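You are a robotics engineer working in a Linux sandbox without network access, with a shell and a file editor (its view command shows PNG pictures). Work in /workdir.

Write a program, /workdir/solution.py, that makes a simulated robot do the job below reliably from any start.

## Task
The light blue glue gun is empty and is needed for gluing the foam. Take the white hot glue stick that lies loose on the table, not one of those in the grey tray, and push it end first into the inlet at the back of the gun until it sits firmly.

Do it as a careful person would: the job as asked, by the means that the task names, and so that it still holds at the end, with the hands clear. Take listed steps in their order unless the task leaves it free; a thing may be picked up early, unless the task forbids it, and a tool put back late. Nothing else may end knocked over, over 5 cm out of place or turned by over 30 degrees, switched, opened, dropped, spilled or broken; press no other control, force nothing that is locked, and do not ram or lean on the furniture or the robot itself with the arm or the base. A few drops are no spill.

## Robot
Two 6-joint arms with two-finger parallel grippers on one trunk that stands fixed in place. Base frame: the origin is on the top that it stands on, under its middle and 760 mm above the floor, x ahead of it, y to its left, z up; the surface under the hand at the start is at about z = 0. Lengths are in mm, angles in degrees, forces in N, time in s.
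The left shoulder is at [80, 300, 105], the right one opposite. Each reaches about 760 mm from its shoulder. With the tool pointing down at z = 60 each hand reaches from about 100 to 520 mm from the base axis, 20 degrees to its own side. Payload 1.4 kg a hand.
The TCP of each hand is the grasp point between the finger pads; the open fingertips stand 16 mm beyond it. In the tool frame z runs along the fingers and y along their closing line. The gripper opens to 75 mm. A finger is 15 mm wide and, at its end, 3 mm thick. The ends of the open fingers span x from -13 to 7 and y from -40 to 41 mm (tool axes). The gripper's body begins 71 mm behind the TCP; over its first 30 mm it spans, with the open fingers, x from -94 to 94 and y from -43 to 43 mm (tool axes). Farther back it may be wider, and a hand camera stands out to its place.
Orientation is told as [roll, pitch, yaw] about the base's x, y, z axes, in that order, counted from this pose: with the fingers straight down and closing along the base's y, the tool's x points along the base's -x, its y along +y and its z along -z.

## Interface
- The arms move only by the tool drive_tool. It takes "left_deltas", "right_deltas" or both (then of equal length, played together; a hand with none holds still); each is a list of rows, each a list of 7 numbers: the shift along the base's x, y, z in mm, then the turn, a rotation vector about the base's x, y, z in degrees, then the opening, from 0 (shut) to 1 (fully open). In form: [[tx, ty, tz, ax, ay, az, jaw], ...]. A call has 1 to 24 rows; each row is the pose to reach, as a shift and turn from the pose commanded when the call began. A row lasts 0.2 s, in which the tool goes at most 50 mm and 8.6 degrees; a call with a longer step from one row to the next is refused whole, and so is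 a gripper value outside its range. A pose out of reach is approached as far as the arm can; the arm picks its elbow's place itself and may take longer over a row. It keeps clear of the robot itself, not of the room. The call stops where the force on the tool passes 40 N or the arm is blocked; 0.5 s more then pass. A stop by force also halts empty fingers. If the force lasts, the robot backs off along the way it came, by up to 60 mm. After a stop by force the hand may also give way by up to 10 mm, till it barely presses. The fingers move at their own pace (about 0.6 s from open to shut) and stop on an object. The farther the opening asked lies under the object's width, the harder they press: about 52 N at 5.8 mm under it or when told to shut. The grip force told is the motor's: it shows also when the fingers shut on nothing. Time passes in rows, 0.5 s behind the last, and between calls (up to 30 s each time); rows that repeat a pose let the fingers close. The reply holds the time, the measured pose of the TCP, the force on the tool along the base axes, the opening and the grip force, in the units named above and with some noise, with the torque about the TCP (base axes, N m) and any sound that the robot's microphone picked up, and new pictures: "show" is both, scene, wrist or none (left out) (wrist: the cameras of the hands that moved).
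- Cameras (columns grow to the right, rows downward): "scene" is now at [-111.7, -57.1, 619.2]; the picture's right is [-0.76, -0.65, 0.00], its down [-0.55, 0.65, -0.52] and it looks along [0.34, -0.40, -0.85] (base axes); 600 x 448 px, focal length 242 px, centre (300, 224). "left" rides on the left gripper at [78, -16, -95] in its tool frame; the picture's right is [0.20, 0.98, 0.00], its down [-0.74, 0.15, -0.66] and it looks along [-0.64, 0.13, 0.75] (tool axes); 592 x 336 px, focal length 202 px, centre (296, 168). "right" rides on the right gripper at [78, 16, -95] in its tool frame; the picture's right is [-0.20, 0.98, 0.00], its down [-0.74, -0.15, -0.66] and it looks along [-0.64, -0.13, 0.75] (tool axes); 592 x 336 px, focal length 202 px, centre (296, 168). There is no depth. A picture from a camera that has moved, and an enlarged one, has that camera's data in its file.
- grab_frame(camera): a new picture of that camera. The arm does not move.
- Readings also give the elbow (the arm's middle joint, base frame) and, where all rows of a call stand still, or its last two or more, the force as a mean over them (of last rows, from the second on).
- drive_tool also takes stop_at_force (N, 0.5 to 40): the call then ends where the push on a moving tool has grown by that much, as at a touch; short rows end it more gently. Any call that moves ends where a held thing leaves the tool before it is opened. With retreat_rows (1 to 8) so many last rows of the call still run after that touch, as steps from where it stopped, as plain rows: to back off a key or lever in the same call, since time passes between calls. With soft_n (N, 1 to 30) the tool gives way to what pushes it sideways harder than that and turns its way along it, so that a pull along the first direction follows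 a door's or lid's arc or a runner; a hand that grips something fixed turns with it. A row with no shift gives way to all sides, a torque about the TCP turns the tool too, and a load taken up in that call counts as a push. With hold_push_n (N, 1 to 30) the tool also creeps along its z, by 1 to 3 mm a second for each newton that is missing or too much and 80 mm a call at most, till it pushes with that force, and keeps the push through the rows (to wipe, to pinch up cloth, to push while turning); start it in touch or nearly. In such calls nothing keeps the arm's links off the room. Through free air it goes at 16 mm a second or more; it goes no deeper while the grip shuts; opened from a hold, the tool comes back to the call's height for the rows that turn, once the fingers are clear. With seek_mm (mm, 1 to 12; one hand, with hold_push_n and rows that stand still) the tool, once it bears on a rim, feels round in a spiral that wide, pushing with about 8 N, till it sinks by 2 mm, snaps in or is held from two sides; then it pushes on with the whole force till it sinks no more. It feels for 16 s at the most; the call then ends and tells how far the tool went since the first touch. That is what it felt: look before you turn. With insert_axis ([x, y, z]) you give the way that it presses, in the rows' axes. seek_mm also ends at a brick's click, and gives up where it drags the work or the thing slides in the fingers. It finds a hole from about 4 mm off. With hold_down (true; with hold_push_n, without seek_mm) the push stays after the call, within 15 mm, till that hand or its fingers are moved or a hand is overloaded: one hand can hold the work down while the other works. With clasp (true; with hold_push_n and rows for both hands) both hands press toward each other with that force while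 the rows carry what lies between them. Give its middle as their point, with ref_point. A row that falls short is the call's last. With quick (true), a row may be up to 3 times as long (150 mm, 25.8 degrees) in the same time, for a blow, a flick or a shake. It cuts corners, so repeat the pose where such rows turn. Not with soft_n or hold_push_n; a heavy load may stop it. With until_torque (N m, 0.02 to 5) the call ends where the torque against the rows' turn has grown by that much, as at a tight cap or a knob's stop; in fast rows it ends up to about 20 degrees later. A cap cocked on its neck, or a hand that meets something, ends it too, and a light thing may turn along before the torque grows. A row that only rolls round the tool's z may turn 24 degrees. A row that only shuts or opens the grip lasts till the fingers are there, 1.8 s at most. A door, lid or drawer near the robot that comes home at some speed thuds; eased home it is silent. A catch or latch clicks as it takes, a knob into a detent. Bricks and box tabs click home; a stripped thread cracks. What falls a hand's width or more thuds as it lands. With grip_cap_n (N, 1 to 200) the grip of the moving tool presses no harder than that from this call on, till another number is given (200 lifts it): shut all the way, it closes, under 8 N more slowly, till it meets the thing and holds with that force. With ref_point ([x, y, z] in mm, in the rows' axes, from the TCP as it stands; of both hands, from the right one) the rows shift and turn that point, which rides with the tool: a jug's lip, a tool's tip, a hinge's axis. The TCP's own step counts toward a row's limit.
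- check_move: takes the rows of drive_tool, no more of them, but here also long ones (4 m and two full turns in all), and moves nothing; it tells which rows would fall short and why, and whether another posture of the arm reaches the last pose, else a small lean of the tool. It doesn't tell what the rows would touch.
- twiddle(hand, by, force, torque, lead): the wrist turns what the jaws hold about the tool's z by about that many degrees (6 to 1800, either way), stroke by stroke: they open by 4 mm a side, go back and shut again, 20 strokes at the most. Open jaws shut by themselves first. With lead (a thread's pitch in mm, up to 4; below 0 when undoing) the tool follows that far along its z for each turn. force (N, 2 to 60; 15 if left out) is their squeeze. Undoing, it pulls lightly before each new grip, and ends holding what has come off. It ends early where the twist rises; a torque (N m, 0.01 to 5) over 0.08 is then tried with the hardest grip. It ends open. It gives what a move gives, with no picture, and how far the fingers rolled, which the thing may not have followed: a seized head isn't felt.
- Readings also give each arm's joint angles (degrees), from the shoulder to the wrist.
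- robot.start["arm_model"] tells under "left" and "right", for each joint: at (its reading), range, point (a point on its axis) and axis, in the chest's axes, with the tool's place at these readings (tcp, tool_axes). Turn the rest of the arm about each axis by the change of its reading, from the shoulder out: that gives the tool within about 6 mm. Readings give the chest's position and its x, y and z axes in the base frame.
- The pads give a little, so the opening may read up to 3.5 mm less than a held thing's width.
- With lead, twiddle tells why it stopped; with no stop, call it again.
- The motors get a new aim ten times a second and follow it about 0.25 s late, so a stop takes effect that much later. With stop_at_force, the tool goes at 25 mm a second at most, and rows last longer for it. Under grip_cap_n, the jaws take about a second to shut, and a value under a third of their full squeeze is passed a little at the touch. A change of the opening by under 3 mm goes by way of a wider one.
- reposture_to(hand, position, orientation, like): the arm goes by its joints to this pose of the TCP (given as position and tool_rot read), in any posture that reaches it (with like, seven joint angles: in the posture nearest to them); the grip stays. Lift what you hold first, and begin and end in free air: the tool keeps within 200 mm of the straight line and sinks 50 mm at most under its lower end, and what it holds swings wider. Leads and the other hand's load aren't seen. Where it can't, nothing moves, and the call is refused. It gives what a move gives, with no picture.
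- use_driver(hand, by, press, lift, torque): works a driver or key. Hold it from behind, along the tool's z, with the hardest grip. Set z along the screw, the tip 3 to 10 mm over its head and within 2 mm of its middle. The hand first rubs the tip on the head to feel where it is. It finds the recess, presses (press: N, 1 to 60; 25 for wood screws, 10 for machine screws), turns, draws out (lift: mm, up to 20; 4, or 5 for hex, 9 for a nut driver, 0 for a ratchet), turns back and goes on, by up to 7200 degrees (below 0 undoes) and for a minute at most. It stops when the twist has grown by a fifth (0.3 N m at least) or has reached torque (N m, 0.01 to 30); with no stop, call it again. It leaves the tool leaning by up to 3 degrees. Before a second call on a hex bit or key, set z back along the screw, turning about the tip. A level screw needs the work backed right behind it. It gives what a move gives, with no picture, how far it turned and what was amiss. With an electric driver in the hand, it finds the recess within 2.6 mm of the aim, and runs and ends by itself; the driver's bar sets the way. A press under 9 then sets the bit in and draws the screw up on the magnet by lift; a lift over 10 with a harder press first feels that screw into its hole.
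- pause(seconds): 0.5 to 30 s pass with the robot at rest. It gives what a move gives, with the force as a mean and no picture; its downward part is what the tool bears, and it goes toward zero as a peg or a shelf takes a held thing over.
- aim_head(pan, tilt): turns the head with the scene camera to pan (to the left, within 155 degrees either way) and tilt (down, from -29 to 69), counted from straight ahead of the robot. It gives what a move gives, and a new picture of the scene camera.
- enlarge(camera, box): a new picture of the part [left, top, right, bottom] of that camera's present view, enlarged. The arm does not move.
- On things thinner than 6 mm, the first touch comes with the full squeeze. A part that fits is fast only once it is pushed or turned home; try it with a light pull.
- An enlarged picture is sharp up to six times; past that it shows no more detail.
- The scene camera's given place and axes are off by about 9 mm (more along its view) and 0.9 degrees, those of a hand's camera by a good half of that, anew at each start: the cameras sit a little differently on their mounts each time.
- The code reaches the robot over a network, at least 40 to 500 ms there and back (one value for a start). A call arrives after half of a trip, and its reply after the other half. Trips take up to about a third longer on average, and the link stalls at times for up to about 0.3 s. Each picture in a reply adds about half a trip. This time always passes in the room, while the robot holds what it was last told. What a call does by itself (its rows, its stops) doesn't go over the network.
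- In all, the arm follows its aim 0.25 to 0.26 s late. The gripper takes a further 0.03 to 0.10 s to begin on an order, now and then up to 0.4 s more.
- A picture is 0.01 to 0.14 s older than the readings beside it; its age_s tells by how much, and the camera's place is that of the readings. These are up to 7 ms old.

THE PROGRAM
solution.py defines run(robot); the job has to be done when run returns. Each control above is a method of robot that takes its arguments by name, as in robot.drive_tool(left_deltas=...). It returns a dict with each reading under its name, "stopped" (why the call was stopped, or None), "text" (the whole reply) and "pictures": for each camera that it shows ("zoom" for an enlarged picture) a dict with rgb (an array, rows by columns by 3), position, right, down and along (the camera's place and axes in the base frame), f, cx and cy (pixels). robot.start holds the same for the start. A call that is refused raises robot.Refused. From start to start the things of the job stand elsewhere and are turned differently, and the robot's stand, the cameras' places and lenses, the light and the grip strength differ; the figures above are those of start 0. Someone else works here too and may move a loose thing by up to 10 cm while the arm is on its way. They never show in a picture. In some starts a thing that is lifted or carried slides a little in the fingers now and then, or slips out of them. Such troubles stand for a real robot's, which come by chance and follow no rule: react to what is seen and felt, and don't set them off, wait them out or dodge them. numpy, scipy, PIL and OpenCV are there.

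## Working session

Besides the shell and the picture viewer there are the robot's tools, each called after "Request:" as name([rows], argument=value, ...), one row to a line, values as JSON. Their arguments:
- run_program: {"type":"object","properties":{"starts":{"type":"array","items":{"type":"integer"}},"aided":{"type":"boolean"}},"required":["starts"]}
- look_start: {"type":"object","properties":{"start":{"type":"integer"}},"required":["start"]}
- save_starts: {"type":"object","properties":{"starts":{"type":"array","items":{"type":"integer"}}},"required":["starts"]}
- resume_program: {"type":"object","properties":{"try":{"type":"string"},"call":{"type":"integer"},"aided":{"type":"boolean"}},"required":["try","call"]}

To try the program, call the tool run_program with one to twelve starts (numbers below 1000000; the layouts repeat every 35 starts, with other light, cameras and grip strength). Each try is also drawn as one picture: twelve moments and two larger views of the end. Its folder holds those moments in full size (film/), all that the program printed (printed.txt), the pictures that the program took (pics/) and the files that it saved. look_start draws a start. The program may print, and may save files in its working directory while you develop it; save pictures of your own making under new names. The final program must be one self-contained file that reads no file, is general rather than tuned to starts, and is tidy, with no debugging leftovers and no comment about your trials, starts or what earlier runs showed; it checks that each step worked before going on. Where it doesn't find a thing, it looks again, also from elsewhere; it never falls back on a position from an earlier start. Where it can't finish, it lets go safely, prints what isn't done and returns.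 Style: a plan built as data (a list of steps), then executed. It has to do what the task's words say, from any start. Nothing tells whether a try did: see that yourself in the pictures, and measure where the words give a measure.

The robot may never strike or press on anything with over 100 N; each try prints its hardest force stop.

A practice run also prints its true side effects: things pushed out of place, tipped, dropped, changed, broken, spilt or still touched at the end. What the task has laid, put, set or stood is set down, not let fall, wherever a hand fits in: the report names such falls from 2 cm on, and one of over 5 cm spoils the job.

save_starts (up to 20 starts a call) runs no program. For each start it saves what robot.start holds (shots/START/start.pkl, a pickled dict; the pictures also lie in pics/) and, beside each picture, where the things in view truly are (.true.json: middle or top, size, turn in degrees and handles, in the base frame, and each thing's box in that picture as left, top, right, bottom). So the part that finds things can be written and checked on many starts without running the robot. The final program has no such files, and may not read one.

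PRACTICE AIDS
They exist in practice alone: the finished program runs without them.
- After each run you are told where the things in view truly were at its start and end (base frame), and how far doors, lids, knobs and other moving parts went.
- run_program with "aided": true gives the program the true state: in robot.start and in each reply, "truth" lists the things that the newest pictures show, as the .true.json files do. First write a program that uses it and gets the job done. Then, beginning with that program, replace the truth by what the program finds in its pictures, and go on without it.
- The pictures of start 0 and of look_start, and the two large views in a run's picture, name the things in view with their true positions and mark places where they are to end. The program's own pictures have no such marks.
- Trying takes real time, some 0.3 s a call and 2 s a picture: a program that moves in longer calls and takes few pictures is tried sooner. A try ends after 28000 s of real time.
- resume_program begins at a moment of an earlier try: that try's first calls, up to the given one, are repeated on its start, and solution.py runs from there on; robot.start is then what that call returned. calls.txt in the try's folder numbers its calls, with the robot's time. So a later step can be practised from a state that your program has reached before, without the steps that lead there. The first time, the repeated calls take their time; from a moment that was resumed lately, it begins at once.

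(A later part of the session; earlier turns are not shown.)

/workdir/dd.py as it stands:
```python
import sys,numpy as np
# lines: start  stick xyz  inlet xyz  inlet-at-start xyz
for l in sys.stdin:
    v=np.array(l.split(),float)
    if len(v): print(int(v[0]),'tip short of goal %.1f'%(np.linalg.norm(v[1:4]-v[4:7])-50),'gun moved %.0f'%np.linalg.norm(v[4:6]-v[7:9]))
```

View /workdir/runs/042_start1007/film.png

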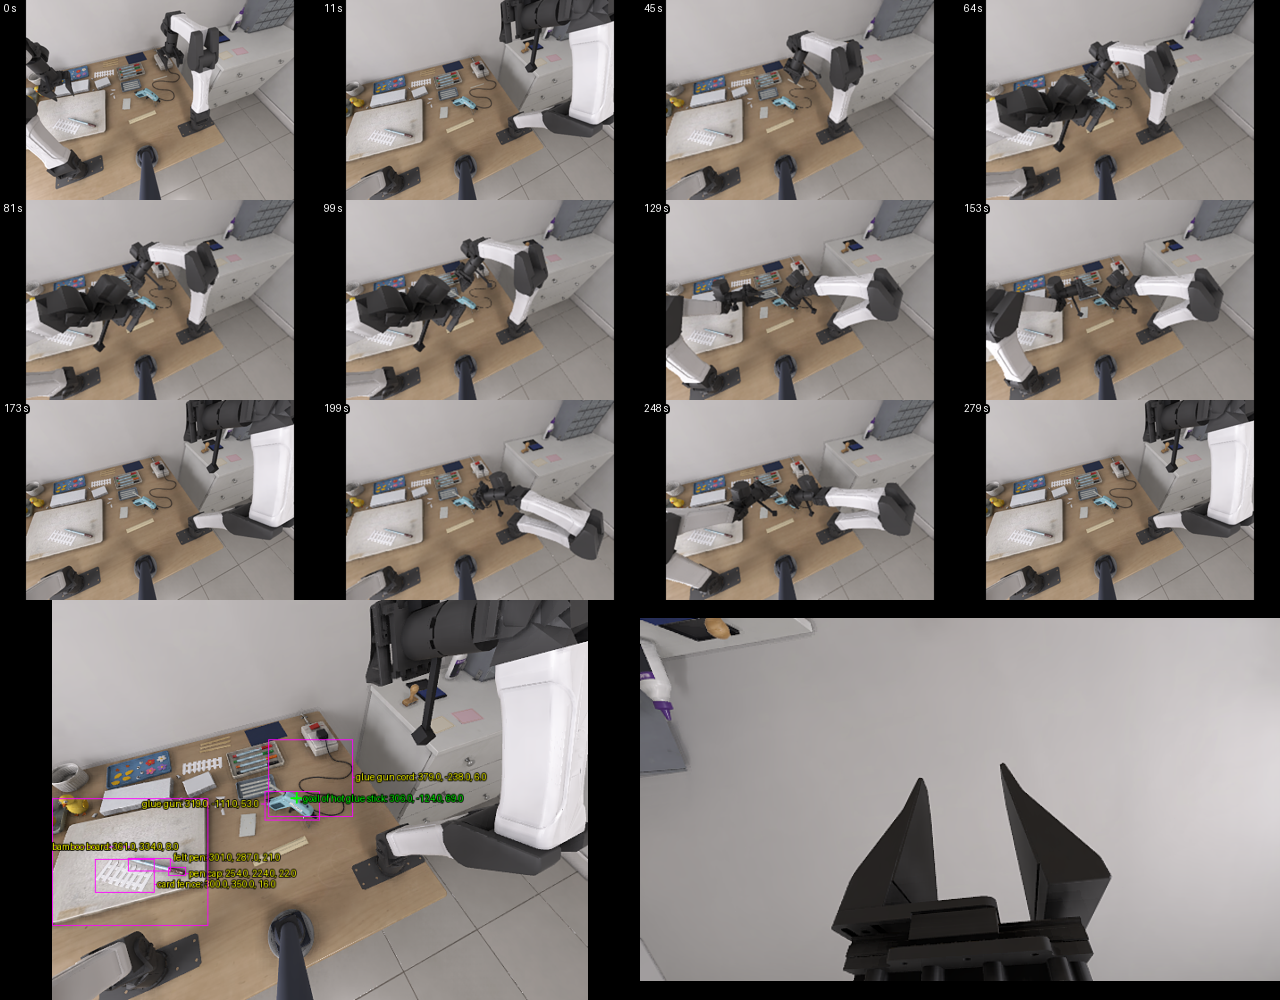

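Request:
run_program(starts=[1013,1014,1015,1016,1017,1018,1019,1020,1021,1022,1023,1024])

```text
start 1013: the program ran to its end; ended at 225 s after 172 calls; force stops 0; side effects: none; picture: runs/043_start1013/film.png
truly, at the start (base frame, mm): glue gun inlet top [323.0, -232.0, 69.0], turned -69.0 degrees; glue gun middle [321.0, -251.0, 53.0], turned 83.0 degrees; glue gun trigger middle [322.0, -243.0, 29.0], turned to -0.0 degrees (shut 0.0, open 24.0); bamboo board middle [361.0, 234.0, 8.0], turned -97.0 degrees; card fence middle [300.0, 250.0, 16.0], turned -126.0 degrees; glue gun cord middle [349.0, -394.0, 6.0]; wire stand middle [328.0, -188.0, 9.0], turned to -0.0 degrees (shut 0.0, open 125.0); felt pen middle [301.0, 187.0, 21.0], turned -37.0 degrees; pen cap middle [540.0, -217.0, 10.0], turned 179.0 degrees; foam crumb middle [545.0, 348.0, 3.0], turned -25.0 degrees; hot glue stick middle [430.0, -135.0, 7.0], turned -5.0 degrees; hot glue stick middle [446.0, -137.0, 7.0], turned -4.0 degrees; glue stick tray middle [455.0, -135.0, 8.0], turned -94.0 degrees; hot glue stick middle [462.0, -135.0, 7.0], turned -3.0 degrees; hot glue stick middle [478.0, -137.0, 7.0], turned -5.0 degrees; glue gun plug middle [558.0, -420.0, 45.0], turned -90.0 degrees
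truly, at the end (base frame, mm): hot glue stick middle [319.0, -275.0, 97.0], turned 61.0 degrees; glue gun inlet top [323.0, -234.0, 69.0], turned -68.0 degrees; glue gun middle [322.0, -252.0, 53.0], turned 85.0 degrees; glue gun trigger middle [322.0, -244.0, 29.0], turned to -0.0 degrees (shut 0.0, open 24.0); card fence middle [300.0, 250.0, 16.0], turned -126.0 degrees; felt pen middle [301.0, 187.0, 21.0], turned -37.0 degrees; wire stand middle [327.0, -190.0, 9.0], turned to -0.0 degrees (shut 0.0, open 125.0); bamboo board middle [361.0, 234.0, 8.0], turned -97.0 degrees; glue gun cord middle [351.0, -393.0, 6.0]; pen cap middle [254.0, 124.0, 22.0], turned -37.0 degrees
truly, parts that move: glue gun trigger turns from 0 (shut) to 24 (open) degrees: -0 at the start, -0 to -0 on the way, -0 at the end; wire stand turns from 0 (shut) to 125 (open) degrees: -0 at the start, -0 to -0 on the way, -0 at the end
Could not pick the stick up: the stick is not in the fingers.
Done: the stick sits firmly in the gun.

start 1014: the program ran to its end; ended at 157 s after 128 calls; force stops 0; side effects: none; picture: runs/043_start1014/film.png
truly, at the start (base frame, mm): hot glue stick middle [304.0, -374.0, 5.0], turned 34.0 degrees; glue gun inlet top [250.0, -191.0, 70.0], turned 38.0 degrees; glue gun plug middle [508.0, -320.0, 45.0], turned -90.0 degrees; bamboo board middle [311.0, 334.0, 8.0], turned -97.0 degrees; glue gun cord middle [322.0, -279.0, 7.0]; long foam slab middle [515.0, 320.0, 11.0], turned -96.0 degrees; foam crumb middle [458.0, 202.0, 3.0], turned -75.0 degrees; felt pen middle [251.0, 287.0, 21.0], turned -37.0 degrees; glue gun middle [269.0, -187.0, 55.0], turned -168.0 degrees; card fence middle [250.0, 350.0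, 16.0], turned -126.0 degrees; socket switch middle [587.0, -320.0, 38.0], turned to -11.0 degrees (shut -11.0, open 11.0); foam crumb middle [495.0, 448.0, 3.0], turned -25.0 degrees; small foam block middle [488.0, 135.0, 11.0], turned -81.0 degrees; pen cap middle [204.0, 224.0, 22.0], turned -37.0 degrees; pen cap middle [490.0, -117.0, 10.0], turned 179.0 degrees; card offcut middle [388.0, 95.0, 0.0], turned -70.0 degrees
truly, at the end (base frame, mm): hot glue stick middle [289.0, -183.0, 100.0], turned -142.0 degrees; glue gun inlet top [250.0, -191.0, 70.0], turned 37.0 degrees; glue gun middle [268.0, -188.0, 55.0], turned -169.0 degrees; felt pen middle [251.0, 287.0, 21.0], turned -37.0 degrees; glue gun trigger middle [261.0, -189.0, 31.0], turned to -0.0 degrees (shut 0.0, open 24.0); card fence middle [250.0, 350.0, 16.0], turned -126.0 degrees; pen cap middle [204.0, 224.0, 22.0], turned -37.0 degrees; bamboo board middle [311.0, 334.0, 8.0], turned -97.0 degrees; glue gun cord middle [322.0, -280.0, 7.0]; wire stand middle [208.0, -200.0, 9.0], turned to -0.0 degrees (shut 0.0, open 125.0); glue gun plug middle [508.0, -320.0, 45.0], turned -90.0 degrees
truly, parts that move: socket switch turns from -11 (shut) to 11 (open) degrees: -11 at the start, -11 to -11 on the way, -11 at the end; glue gun trigger turns from 0 (shut) to 24 (open) degrees: -0 at the start, -0 to -0 on the way, -0 at the end; wire stand turns from 0 (shut) to 125 (open) degrees: -0 at the start, -0 to -0 on the way, -0 at the end
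Done: the stick sits firmly in the gun.

start 1015: the program ran to its end; ended at 251 s after 254 calls; force stops 0; side effects: none; picture: runs/043_start1015/film.png
truly, at the start (base frame, mm): glue gun inlet top [288.0, -177.0, 69.0], turned -84.0 degrees; bamboo board middle [361.0, 284.0, 8.0], turned -97.0 degrees; glue gun cord middle [346.0, -352.0, 6.0]; card fence middle [300.0, 300.0, 16.0], turned -126.0 degrees; felt pen middle [301.0, 237.0, 21.0], turned -37.0 degrees; glue gun middle [282.0, -194.0, 53.0], turned 68.0 degrees; glue gun trigger middle [284.0, -187.0, 29.0], turned to -0.0 degrees (shut 0.0, open 24.0); glue gun plug middle [558.0, -370.0, 45.0], turned -90.0 degrees; long foam slab middle [565.0, 270.0, 11.0], turned -96.0 degrees; foam crumb middle [545.0, 398.0, 3.0], turned -25.0 degrees; pen cap middle [254.0, 174.0, 22.0], turned -37.0 degrees; foam crumb middle [508.0, 152.0, 3.0], turned -75.0 degrees; pen cap middle [540.0, -167.0, 10.0], turned 179.0 degrees; pen cap middle [570.0, -171.0, 10.0], turned 180.0 degrees; hot glue stick middle [430.0, -85.0, 7.0], turned -5.0 degrees; hot glue stick middle [446.0, -87.0, 7.0], turned -4.0 degrees
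truly, at the end (base frame, mm): hot glue stick middle [275.0, -216.0, 97.0], turned 170.0 degrees; glue gun inlet top [290.0, -177.0, 69.0], turned -85.0 degrees; glue gun middle [283.0, -194.0, 53.0], turned 68.0 degrees; card fence middle [300.0, 300.0, 16.0], turned -126.0 degrees; felt pen middle [301.0, 237.0, 21.0], turned -37.0 degrees; glue gun trigger middle [286.0, -187.0, 29.0], turned to -0.0 degrees (shut 0.0, open 24.0); pen cap middle [254.0, 174.0, 22.0], turned -37.0 degrees; bamboo board middle [361.0, 284.0, 8.0], turned -97.0 degrees; glue gun cord middle [346.0, -352.0, 6.0]
truly, parts that move: glue gun trigger turns from 0 (shut) to 24 (open) degrees: -0 at the start, -0 to -0 on the way, -0 at the end; socket switch turns from -11 (shut) to 11 (open) degrees: -11 at the start, -11 to -11 on the way, -11 at the end; wire stand turns from 0 (shut) to 125 (open) degrees: -0 at the start, -0 to -0 on the way, -0 at the end
Could not put its tip into the inlet: the stick did not enter the inlet.
Done: the stick sits firmly in the gun.

start 1016: the program ran to its end; ended at 299 s after 254 calls; force stops 1, the hardest at 41 N; side effects: none; picture: runs/043_start1016/film.png
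truly, at the start (base frame, mm): glue gun inlet top [283.0, -183.0, 69.0], turned -91.0 degrees; bamboo board middle [311.0, 284.0, 8.0], turned -97.0 degrees; glue gun plug middle [508.0, -370.0, 45.0], turned -90.0 degrees; glue gun cord middle [296.0, -347.0, 6.0]; long foam slab middle [515.0, 270.0, 11.0], turned -96.0 degrees; glue gun middle [274.0, -200.0, 53.0], turned 62.0 degrees; glue gun trigger middle [278.0, -193.0, 29.0], turned to -0.0 degrees (shut 0.0, open 24.0); card fence middle [250.0, 300.0, 16.0], turned -126.0 degrees; pen cap middle [490.0, -167.0, 10.0], turned 179.0 degrees; felt pen middle [251.0, 237.0, 21.0], turned -37.0 degrees; foam crumb middle [458.0, 152.0, 3.0], turned -75.0 degrees; pen cap middle [520.0, -171.0, 10.0], turned 180.0 degrees; craft chick middle [531.0, 436.0, 38.0], turned -104.0 degrees; socket switch middle [587.0, -370.0, 38.0], turned to -11.0 degrees (shut -11.0, open 11.0); pen cap middle [550.0, -167.0, 10.0], turned -180.0 degrees; hot glue stick middle [396.0, -87.0, 7.0], turned -4.0 degrees
truly, at the end (base frame, mm): hot glue stick middle [270.0, -218.0, 97.0], turned 143.0 degrees; glue gun inlet top [290.0, -181.0, 69.0], turned -92.0 degrees; glue gun middle [281.0, -198.0, 53.0], turned 61.0 degrees; glue gun trigger middle [285.0, -191.0, 29.0], turned to -0.0 degrees (shut 0.0, open 24.0); card fence middle [250.0, 300.0, 16.0], turned -126.0 degrees; felt pen middle [251.0, 237.0, 21.0], turned -37.0 degrees; glue gun cord middle [297.0, -347.0, 6.0]; bamboo board middle [311.0, 284.0, 8.0], turned -97.0 degrees; pen cap middle [204.0, 174.0, 22.0], turned -37.0 degrees; wire stand middle [311.0, -142.0, 9.0], turned to -0.0 degrees (shut 0.0, open 125.0)
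truly, parts that move: glue gun trigger turns from 0 (shut) to 24 (open) degrees: -0 at the start, -0 to -0 on the way, -0 at the end; socket switch turns from -11 (shut) to 11 (open) degrees: -11 at the start, -11 to -11 on the way, -11 at the end; wire stand turns from 0 (shut) to 125 (open) degrees: -0 at the start, -0 to -0 on the way, -0 at the end
Could not put its tip into the inlet: the stick did not enter the inlet.
Done: the stick sits firmly in the gun.

start 1017: the program ran to its end; ended at 165 s after 132 calls; force stops 0; side effects: none; picture: runs/043_start1017/film.png
truly, at the start (base frame, mm): hot glue stick middle [439.0, -281.0, 4.0], turned -95.0 degrees; glue gun inlet top [268.0, -179.0, 71.0], turned 75.0 degrees; glue gun plug middle [508.0, -320.0, 45.0], turned -90.0 degrees; glue gun cord middle [327.0, -259.0, 7.0]; bamboo board middle [311.0, 334.0, 8.0], turned -97.0 degrees; long foam slab middle [515.0, 320.0, 11.0], turned -96.0 degrees; foam crumb middle [458.0, 202.0, 3.0], turned -75.0 degrees; felt pen middle [251.0, 287.0, 21.0], turned -37.0 degrees; glue gun middle [280.0, -165.0, 55.0], turned -126.0 degrees; card fence middle [250.0, 350.0, 16.0], turned -126.0 degrees; socket switch middle [587.0, -320.0, 38.0], turned to -11.0 degrees (shut -11.0, open 11.0); foam crumb middle [495.0, 448.0, 3.0], turned -25.0 degrees; small foam block middle [488.0, 135.0, 11.0], turned -81.0 degrees; pen cap middle [490.0, -117.0, 10.0], turned 179.0 degrees; pen cap middle [204.0, 224.0, 22.0], turned -37.0 degrees; card offcut middle [388.0, 95.0, 0.0], turned -70.0 degrees
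truly, at the end (base frame, mm): hot glue stick middle [287.0, -145.0, 98.0], turned 135.0 degrees; glue gun inlet top [264.0, -180.0, 71.0], turned 75.0 degrees; glue gun middle [276.0, -166.0, 55.0], turned -126.0 degrees; glue gun trigger middle [273.0, -174.0, 31.0], turned to -0.0 degrees (shut 0.0, open 24.0); felt pen middle [251.0, 287.0, 21.0], turned -37.0 degrees; wire stand middle [241.0, -219.0, 11.0], turned to -0.0 degrees (shut 0.0, open 125.0); glue gun cord middle [328.0, -256.0, 7.0]; card fence middle [250.0, 350.0, 16.0], turned -126.0 degrees; pen cap middle [204.0, 224.0, 22.0], turned -37.0 degrees; bamboo board middle [311.0, 334.0, 8.0], turned -97.0 degrees; glue gun plug middle [508.0, -320.0, 45.0], turned -90.0 degrees
truly, parts that move: socket switch turns from -11 (shut) to 11 (open) degrees: -11 at the start, -11 to -11 on the way, -11 at the end; glue gun trigger turns from 0 (shut) to 24 (open) degrees: -0 at the start, -0 to -0 on the way, -0 at the end; wire stand turns from 0 (shut) to 125 (open) degrees: -0 at the start, -0 to -0 on the way, -0 at the end
Done: the stick sits firmly in the gun.

start 1018: the program ran to its end; ended at 236 s after 151 calls; force stops 0; side effects: none; picture: runs/043_start1018/film.png
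truly, at the start (base frame, mm): glue gun inlet top [358.0, -104.0, 70.0], turned -71.0 degrees; glue gun cord middle [355.0, -288.0, 6.0]; bamboo board middle [361.0, 334.0, 8.0], turned -97.0 degrees; felt pen middle [301.0, 287.0, 21.0], turned -37.0 degrees; card fence middle [300.0, 350.0, 16.0], turned -126.0 degrees; glue gun plug middle [558.0, -320.0, 45.0], turned -90.0 degrees; foam crumb middle [508.0, 202.0, 3.0], turned -75.0 degrees; glue gun middle [355.0, -122.0, 54.0], turned 82.0 degrees; pen cap middle [254.0, 224.0, 22.0], turned -37.0 degrees; long foam slab middle [565.0, 320.0, 11.0], turned -96.0 degrees; glue gun trigger middle [357.0, -115.0, 30.0], turned to -0.0 degrees (shut 0.0, open 24.0); card offcut middle [438.0, 95.0, 0.0], turned -70.0 degrees; small foam block middle [538.0, 135.0, 11.0], turned -81.0 degrees; card offcut middle [410.0, 86.0, 0.0], turned 0.0 degrees; pen cap middle [540.0, -117.0, 10.0], turned 179.0 degrees; socket switch middle [637.0, -320.0, 38.0], turned to -11.0 degrees (shut -11.0, open 11.0)
truly, at the end (base frame, mm): hot glue stick middle [356.0, -132.0, 97.0], turned 108.0 degrees; glue gun inlet top [361.0, -91.0, 69.0], turned -71.0 degrees; felt pen middle [301.0, 287.0, 21.0], turned -37.0 degrees; pen cap middle [254.0, 224.0, 22.0], turned -37.0 degrees; card fence middle [300.0, 350.0, 16.0], turned -126.0 degrees; glue gun middle [358.0, -109.0, 53.0], turned 81.0 degrees; glue gun cord middle [356.0, -287.0, 6.0]; bamboo board middle [361.0, 334.0, 8.0], turned -97.0 degrees
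truly, parts that move: glue gun trigger turns from 0 (shut) to 24 (open) degrees: -0 at the start, -0 to -0 on the way, -0 at the end; socket switch turns from -11 (shut) to 11 (open) degrees: -11 at the start, -11 to -11 on the way, -11 at the end; wire stand turns from 0 (shut) to 125 (open) degrees: -0 at the start, -0 to 0.1 on the way, -0 at the end
Done: the stick sits firmly in the gun.

start 1019: the program ran to its end; ended at 159 s after 128 calls; force stops 0; side effects: none; picture: runs/043_start1019/film.png
truly, at the start (base frame, mm): glue gun inlet top [347.0, -174.0, 71.0], turned -81.0 degrees; bamboo board middle [361.0, 284.0, 8.0], turned -97.0 degrees; glue gun middle [342.0, -192.0, 55.0], turned 73.0 degrees; glue gun cord middle [350.0, -341.0, 7.0]; card fence middle [300.0, 300.0, 16.0], turned -126.0 degrees; glue gun trigger middle [344.0, -185.0, 31.0], turned to -0.0 degrees (shut 0.0, open 24.0); felt pen middle [301.0, 237.0, 21.0], turned -37.0 degrees; glue gun plug middle [558.0, -370.0, 45.0], turned -90.0 degrees; long foam slab middle [565.0, 270.0, 11.0], turned -96.0 degrees; foam crumb middle [545.0, 398.0, 3.0], turned -25.0 degrees; pen cap middle [254.0, 174.0, 22.0], turned -37.0 degrees; foam crumb middle [508.0, 152.0, 3.0], turned -75.0 degrees; pen cap middle [540.0, -167.0, 10.0], turned 179.0 degrees; pen cap middle [570.0, -171.0, 10.0], turned 180.0 degrees; hot glue stick middle [430.0, -85.0, 7.0], turned -5.0 degrees; hot glue stick middle [446.0, -87.0, 7.0], turned -4.0 degrees
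truly, at the end (base frame, mm): hot glue stick middle [337.0, -213.0, 99.0], turned 48.0 degrees; glue gun inlet top [349.0, -174.0, 70.0], turned -80.0 degrees; glue gun middle [344.0, -192.0, 55.0], turned 73.0 degrees; card fence middle [300.0, 300.0, 16.0], turned -126.0 degrees; felt pen middle [301.0, 237.0, 21.0], turned -37.0 degrees; pen cap middle [254.0, 174.0, 22.0], turned -37.0 degrees; glue gun trigger middle [346.0, -185.0, 31.0], turned to -0.0 degrees (shut 0.0, open 24.0); bamboo board middle [361.0, 284.0, 8.0], turned -97.0 degrees; glue gun cord middle [350.0, -341.0, 7.0]
truly, parts that move: glue gun trigger turns from 0 (shut) to 24 (open) degrees: -0 at the start, -0 to -0 on the way, -0 at the end; socket switch turns from -11 (shut) to 11 (open) degrees: -11 at the start, -11 to -11 on the way, -11 at the end; wire stand turns from 0 (shut) to 125 (open) degrees: -0 at the start, -0 to -0 on the way, -0 at the end
Done: the stick sits firmly in the gun.

start 1020: the program ran to its end; ended at 234 s after 137 calls; force stops 0; side effects: none; picture: runs/043_start1020/film.png
truly, at the start (base frame, mm): hot glue stick middle [493.0, -282.0, 4.0], turned 125.0 degrees; glue gun inlet top [299.0, -304.0, 70.0], turned 114.0 degrees; glue gun middle [299.0, -286.0, 55.0], turned -89.0 degrees; glue gun trigger middle [301.0, -294.0, 31.0], turned to -0.0 degrees (shut 0.0, open 24.0); bamboo board middle [361.0, 234.0, 8.0], turned -97.0 degrees; glue gun cord middle [349.0, -362.0, 7.0]; card fence middle [300.0, 250.0, 16.0], turned -126.0 degrees; wire stand middle [304.0, -349.0, 11.0], turned to -0.0 degrees (shut 0.0, open 125.0); felt pen middle [301.0, 187.0, 21.0], turned -37.0 degrees; foam crumb middle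 [545.0, 348.0, 3.0], turned -25.0 degrees; pen cap middle [540.0, -217.0, 10.0], turned 179.0 degrees; hot glue stick middle [430.0, -135.0, 7.0], turned -5.0 degrees; hot glue stick middle [446.0, -137.0, 7.0], turned -4.0 degrees; glue stick tray middle [455.0, -135.0, 8.0], turned -94.0 degrees; hot glue stick middle [462.0, -135.0, 7.0], turned -3.0 degrees; hot glue stick middle [478.0, -137.0, 7.0], turned -5.0 degrees
truly, at the end (base frame, mm): hot glue stick middle [294.0, -269.0, 99.0], turned 63.0 degrees; glue gun inlet top [297.0, -310.0, 70.0], turned 114.0 degrees; glue gun middle [297.0, -291.0, 55.0], turned -89.0 degrees; glue gun trigger middle [299.0, -300.0, 31.0], turned to -0.0 degrees (shut 0.0, open 24.0); card fence middle [300.0, 250.0, 16.0], turned -126.0 degrees; felt pen middle [301.0, 187.0, 21.0], turned -37.0 degrees; wire stand middle [301.0, -355.0, 11.0], turned to -0.0 degrees (shut 0.0, open 125.0); bamboo board middle [361.0, 234.0, 8.0], turned -97.0 degrees
truly, parts that move: glue gun trigger turns from 0 (shut) to 24 (open) degrees: -0 at the start, -0 to -0 on the way, -0 at the end; wire stand turns from 0 (shut) to 125 (open) degrees: -0 at the start, -0 to -0 on the way, -0 at the end; socket switch turns from -11 (shut) to 11 (open) degrees: -11 at the start, -11 to -11 on the way, -11 at the end
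Done: the stick sits firmly in the gun.

start 1021: the program ran to its end; ended at 161 s after 140 calls; force stops 0; side effects: none; picture: runs/043_start1021/film.png
truly, at the start (base frame, mm): glue gun inlet top [280.0, -97.0, 69.0], turned -69.0 degrees; bamboo board middle [361.0, 334.0, 8.0], turned -97.0 degrees; glue gun cord middle [347.0, -295.0, 6.0]; felt pen middle [301.0, 287.0, 21.0], turned -37.0 degrees; card fence middle [300.0, 350.0, 16.0], turned -126.0 degrees; glue gun plug middle [558.0, -320.0, 45.0], turned -90.0 degrees; pen cap middle [254.0, 224.0, 22.0], turned -37.0 degrees; long foam slab middle [565.0, 320.0, 11.0], turned -96.0 degrees; glue gun middle [279.0, -115.0, 53.0], turned 84.0 degrees; card offcut middle [438.0, 95.0, 0.0], turned -70.0 degrees; small foam block middle [538.0, 135.0, 11.0], turned -81.0 degrees; card offcut middle [410.0, 86.0, 0.0], turned 0.0 degrees; glue gun trigger middle [279.0, -107.0, 29.0], turned to -0.0 degrees (shut 0.0, open 24.0); card offcut middle [466.0, 86.0, 0.0], turned 70.0 degrees; socket switch middle [637.0, -320.0, 38.0], turned to -11.0 degrees (shut -11.0, open 11.0); pen cap middle [540.0, -117.0, 10.0], turned 179.0 degrees
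truly, at the end (base frame, mm): hot glue stick middle [278.0, -139.0, 97.0], turned -15.0 degrees; glue gun inlet top [283.0, -98.0, 69.0], turned -69.0 degrees; felt pen middle [301.0, 287.0, 21.0], turned -37.0 degrees; pen cap middle [254.0, 224.0, 22.0], turned -37.0 degrees; card fence middle [300.0, 350.0, 16.0], turned -126.0 degrees; glue gun middle [280.0, -116.0, 53.0], turned 83.0 degrees; bamboo board middle [361.0, 334.0, 8.0], turned -97.0 degrees; glue gun cord middle [347.0, -295.0, 6.0]; glue gun trigger middle [281.0, -108.0, 29.0], turned to -0.0 degrees (shut 0.0, open 24.0)
truly, parts that move: glue gun trigger turns from 0 (shut) to 24 (open) degrees: -0 at the start, -0 to -0 on the way, -0 at the end; socket switch turns from -11 (shut) to 11 (open) degrees: -11 at the start, -11 to -11 on the way, -11 at the end; wire stand turns from 0 (shut) to 125 (open) degrees: -0 at the start, -0 to -0 on the way, -0 at the end
Done: the stick sits firmly in the gun.

start 1022: the program ran to its end; ended at 248 s after 171 calls; force stops 0; side effects: none; picture: runs/043_start1022/film.png
truly, at the start (base frame, mm): glue gun inlet top [234.0, -147.0, 69.0], turned -80.0 degrees; bamboo board middle [311.0, 284.0, 8.0], turned -97.0 degrees; long foam slab middle [515.0, 270.0, 11.0], turned -96.0 degrees; glue gun plug middle [508.0, -370.0, 45.0], turned -90.0 degrees; glue gun cord middle [298.0, -346.0, 6.0]; card fence middle [250.0, 300.0, 16.0], turned -126.0 degrees; felt pen middle [251.0, 237.0, 21.0], turned -37.0 degrees; foam crumb middle [458.0, 152.0, 3.0], turned -75.0 degrees; pen cap middle [490.0, -167.0, 10.0], turned 179.0 degrees; pen cap middle [520.0, -171.0, 10.0], turned 180.0 degrees; socket switch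 middle [587.0, -370.0, 38.0], turned to -11.0 degrees (shut -11.0, open 11.0); glue gun middle [228.0, -165.0, 53.0], turned 73.0 degrees; pen cap middle [550.0, -167.0, 10.0], turned -180.0 degrees; foam wing middle [610.0, 346.0, 5.0], turned -110.0 degrees; glue gun trigger middle [231.0, -157.0, 29.0], turned to -0.0 degrees (shut 0.0, open 24.0); foam wing middle [617.0, 311.0, 5.0], turned 75.0 degrees
truly, at the end (base frame, mm): hot glue stick middle [227.0, -187.0, 97.0], turned 97.0 degrees; glue gun inlet top [239.0, -147.0, 69.0], turned -81.0 degrees; card fence middle [250.0, 300.0, 16.0], turned -126.0 degrees; felt pen middle [251.0, 237.0, 21.0], turned -37.0 degrees; bamboo board middle [311.0, 284.0, 8.0], turned -97.0 degrees; glue gun middle [233.0, -165.0, 53.0], turned 72.0 degrees; pen cap middle [204.0, 174.0, 22.0], turned -37.0 degrees; glue gun trigger middle [235.0, -157.0, 29.0], turned to -0.0 degrees (shut 0.0, open 24.0); glue gun cord middle [298.0, -346.0, 6.0]
truly, parts that move: socket switch turns from -11 (shut) to 11 (open) degrees: -11 at the start, -11 to -11 on the way, -11 at the end; glue gun trigger turns from 0 (shut) to 24 (open) degrees: -0 at the start, -0 to -0 on the way, -0 at the end; wire stand turns from 0 (shut) to 125 (open) degrees: -0 at the start, -0 to -0 on the way, -0 at the end
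Could not pick the stick up: the stick is not where it was.
Done: the stick sits firmly in the gun.

start 1023: the program ran to its end; ended at 204 s after 154 calls; force stops 0; side effects: none; picture: runs/043_start1023/film.png
truly, at the start (base frame, mm): hot glue stick middle [464.0, -226.0, 4.0], turned -96.0 degrees; glue gun inlet top [277.0, -165.0, 71.0], turned 89.0 degrees; bamboo board middle [361.0, 334.0, 8.0], turned -97.0 degrees; glue gun cord middle [367.0, -251.0, 6.0]; felt pen middle [301.0, 287.0, 21.0], turned -37.0 degrees; card fence middle [300.0, 350.0, 16.0], turned -126.0 degrees; glue gun plug middle [558.0, -320.0, 45.0], turned -90.0 degrees; pen cap middle [254.0, 224.0, 22.0], turned -37.0 degrees; long foam slab middle [565.0, 320.0, 11.0], turned -96.0 degrees; glue gun middle [286.0, -149.0, 55.0], turned -113.0 degrees; glue gun trigger middle [284.0, -157.0, 31.0], turned to -0.0 degrees (shut 0.0, open 24.0); card offcut middle [438.0, 95.0, 0.0], turned -70.0 degrees; small foam block middle [538.0, 135.0, 11.0], turned -81.0 degrees; card offcut middle [410.0, 86.0, 0.0], turned 0.0 degrees; card offcut middle [466.0, 86.0, 0.0], turned 70.0 degrees; pen cap middle [540.0, -117.0, 10.0], turned 179.0 degrees
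truly, at the end (base frame, mm): hot glue stick middle [288.0, -124.0, 98.0], turned 150.0 degrees; glue gun inlet top [273.0, -163.0, 70.0], turned 90.0 degrees; felt pen middle [301.0, 287.0, 21.0], turned -37.0 degrees; pen cap middle [254.0, 224.0, 22.0], turned -37.0 degrees; card fence middle [300.0, 350.0, 16.0], turned -126.0 degrees; bamboo board middle [361.0, 334.0, 8.0], turned -97.0 degrees; glue gun middle [281.0, -146.0, 55.0], turned -114.0 degrees; glue gun trigger middle [279.0, -154.0, 30.0], turned to -0.0 degrees (shut 0.0, open 24.0); wire stand middle [258.0, -206.0, 11.0], turned to -0.0 degrees (shut 0.0, open 125.0); glue gun cord middle [366.0, -251.0, 6.0]
truly, parts that move: glue gun trigger turns from 0 (shut) to 24 (open) degrees: -0 at the start, -0 to -0 on the way, -0 at the end; wire stand turns from 0 (shut) to 125 (open) degrees: -0 at the start, -0 to -0 on the way, -0 at the end; socket switch turns from -11 (shut) to 11 (open) degrees: -11 at the start, -11 to -11 on the way, -11 at the end
Done: the stick sits firmly in the gun.

start 1024: the program ran to its end; ended at 168 s after 147 calls; force stops 0; side effects: none; picture: runs/043_start1024/film.png
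truly, at the start (base frame, mm): hot glue stick middle [200.0, -384.0, 4.0], turned -80.0 degrees; glue gun inlet top [191.0, -193.0, 69.0], turned 26.0 degrees; bamboo board middle [361.0, 284.0, 8.0], turned -97.0 degrees; card fence middle [300.0, 300.0, 16.0], turned -126.0 degrees; felt pen middle [301.0, 237.0, 21.0], turned -37.0 degrees; long foam slab middle [565.0, 270.0, 11.0], turned -96.0 degrees; foam crumb middle [508.0, 152.0, 3.0], turned -75.0 degrees; pen cap middle [254.0, 174.0, 22.0], turned -37.0 degrees; craft chick middle [581.0, 436.0, 38.0], turned -104.0 degrees; small foam block middle [538.0, 85.0, 11.0], turned -81.0 degrees; card offcut middle [438.0, 45.0, 0.0], turned -70.0 degrees; foam egg middle [552.0, 515.0, 27.0], turned -160.0 degrees; card offcut middle [410.0, 36.0, 0.0], turned 0.0 degrees; foam wing middle [660.0, 346.0, 5.0], turned -110.0 degrees; foam wing middle [667.0, 311.0, 5.0], turned 75.0 degrees; card offcut middle [466.0, 36.0, 0.0], turned 70.0 degrees
truly, at the end (base frame, mm): hot glue stick middle [229.0, -195.0, 97.0], turned -123.0 degrees; glue gun inlet top [188.0, -194.0, 69.0], turned 26.0 degrees; glue gun middle [206.0, -195.0, 53.0], turned 178.0 degrees; card fence middle [300.0, 300.0, 16.0], turned -126.0 degrees; felt pen middle [301.0, 237.0, 21.0], turned -37.0 degrees; pen cap middle [254.0, 174.0, 22.0], turned -37.0 degrees; glue gun trigger middle [198.0, -194.0, 29.0], turned to -0.0 degrees (shut 0.0, open 24.0); bamboo board middle [361.0, 284.0, 8.0], turned -97.0 degrees; glue gun cord middle [353.0, -331.0, 6.0]
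truly, parts that move: glue gun trigger turns from 0 (shut) to 24 (open) degrees: -0 at the start, -0 to -0 on the way, -0 at the end; wire stand turns from 0 (shut) to 125 (open) degrees: -0 at the start, -0 to -0 on the way, 0 at the end; socket switch turns from -11 (shut) to 11 (open) degrees: -11 at the start, -11 to -11 on the way, -11 at the end
Done: the stick sits firmly in the gun.
```

```bash
cd /workdir && python3 dd.py <<'EOF'
1013 319 -275 97 323 -234 69 323 -232
1014 289 -183 100 250 -191 70 250 -191
1015 275 -216 97 290 -177 69 288 -177
1016 270 -218 97 290 -181 69 283 -183
1017 287 -145 98 264 -180 71 268 -179
1018 356 -132 97 361 -91 69 358 -104
1019 337 -213 99 349 -174 70 347 -174
1020 294 -269 99 297 -310 70 299 -304
1021 278 -139 97 283 -98 69 280 -97
1022 227 -187 97 239 -147 69 234 -147
1023 288 -124 98 273 -163 70 277 -165
1024 229 -195 97 188 -194 69 191 -193
EOF
grep -n -v -E '^[0-9]+ [0-9.]+ s [a-z_]+$' runs/043_start1016/calls.txt | head; cat runs/043_start1016/printed.txt
```

```text
1013 tip short of goal -0.2 gun moved 2
1014 tip short of goal -0.2 gun moved 0
1015 tip short of goal 0.3 gun moved 2
1016 tip short of goal 0.5 gun moved 7
1017 tip short of goal -0.2 gun moved 4
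1018 tip short of goal -0.1 gun moved 13
1019 tip short of goal 0.1 gun moved 2
1020 tip short of goal 0.3 gun moved 6
1021 tip short of goal -0.1 gun moved 3
1022 tip short of goal 0.3 gun moved 5
1023 tip short of goal 0.3 gun moved 4
1024 tip short of goal -0.3 gun moved 3
Could not put its tip into the inlet: the stick did not enter the inlet.
Done: the stick sits firmly in the gun.
```

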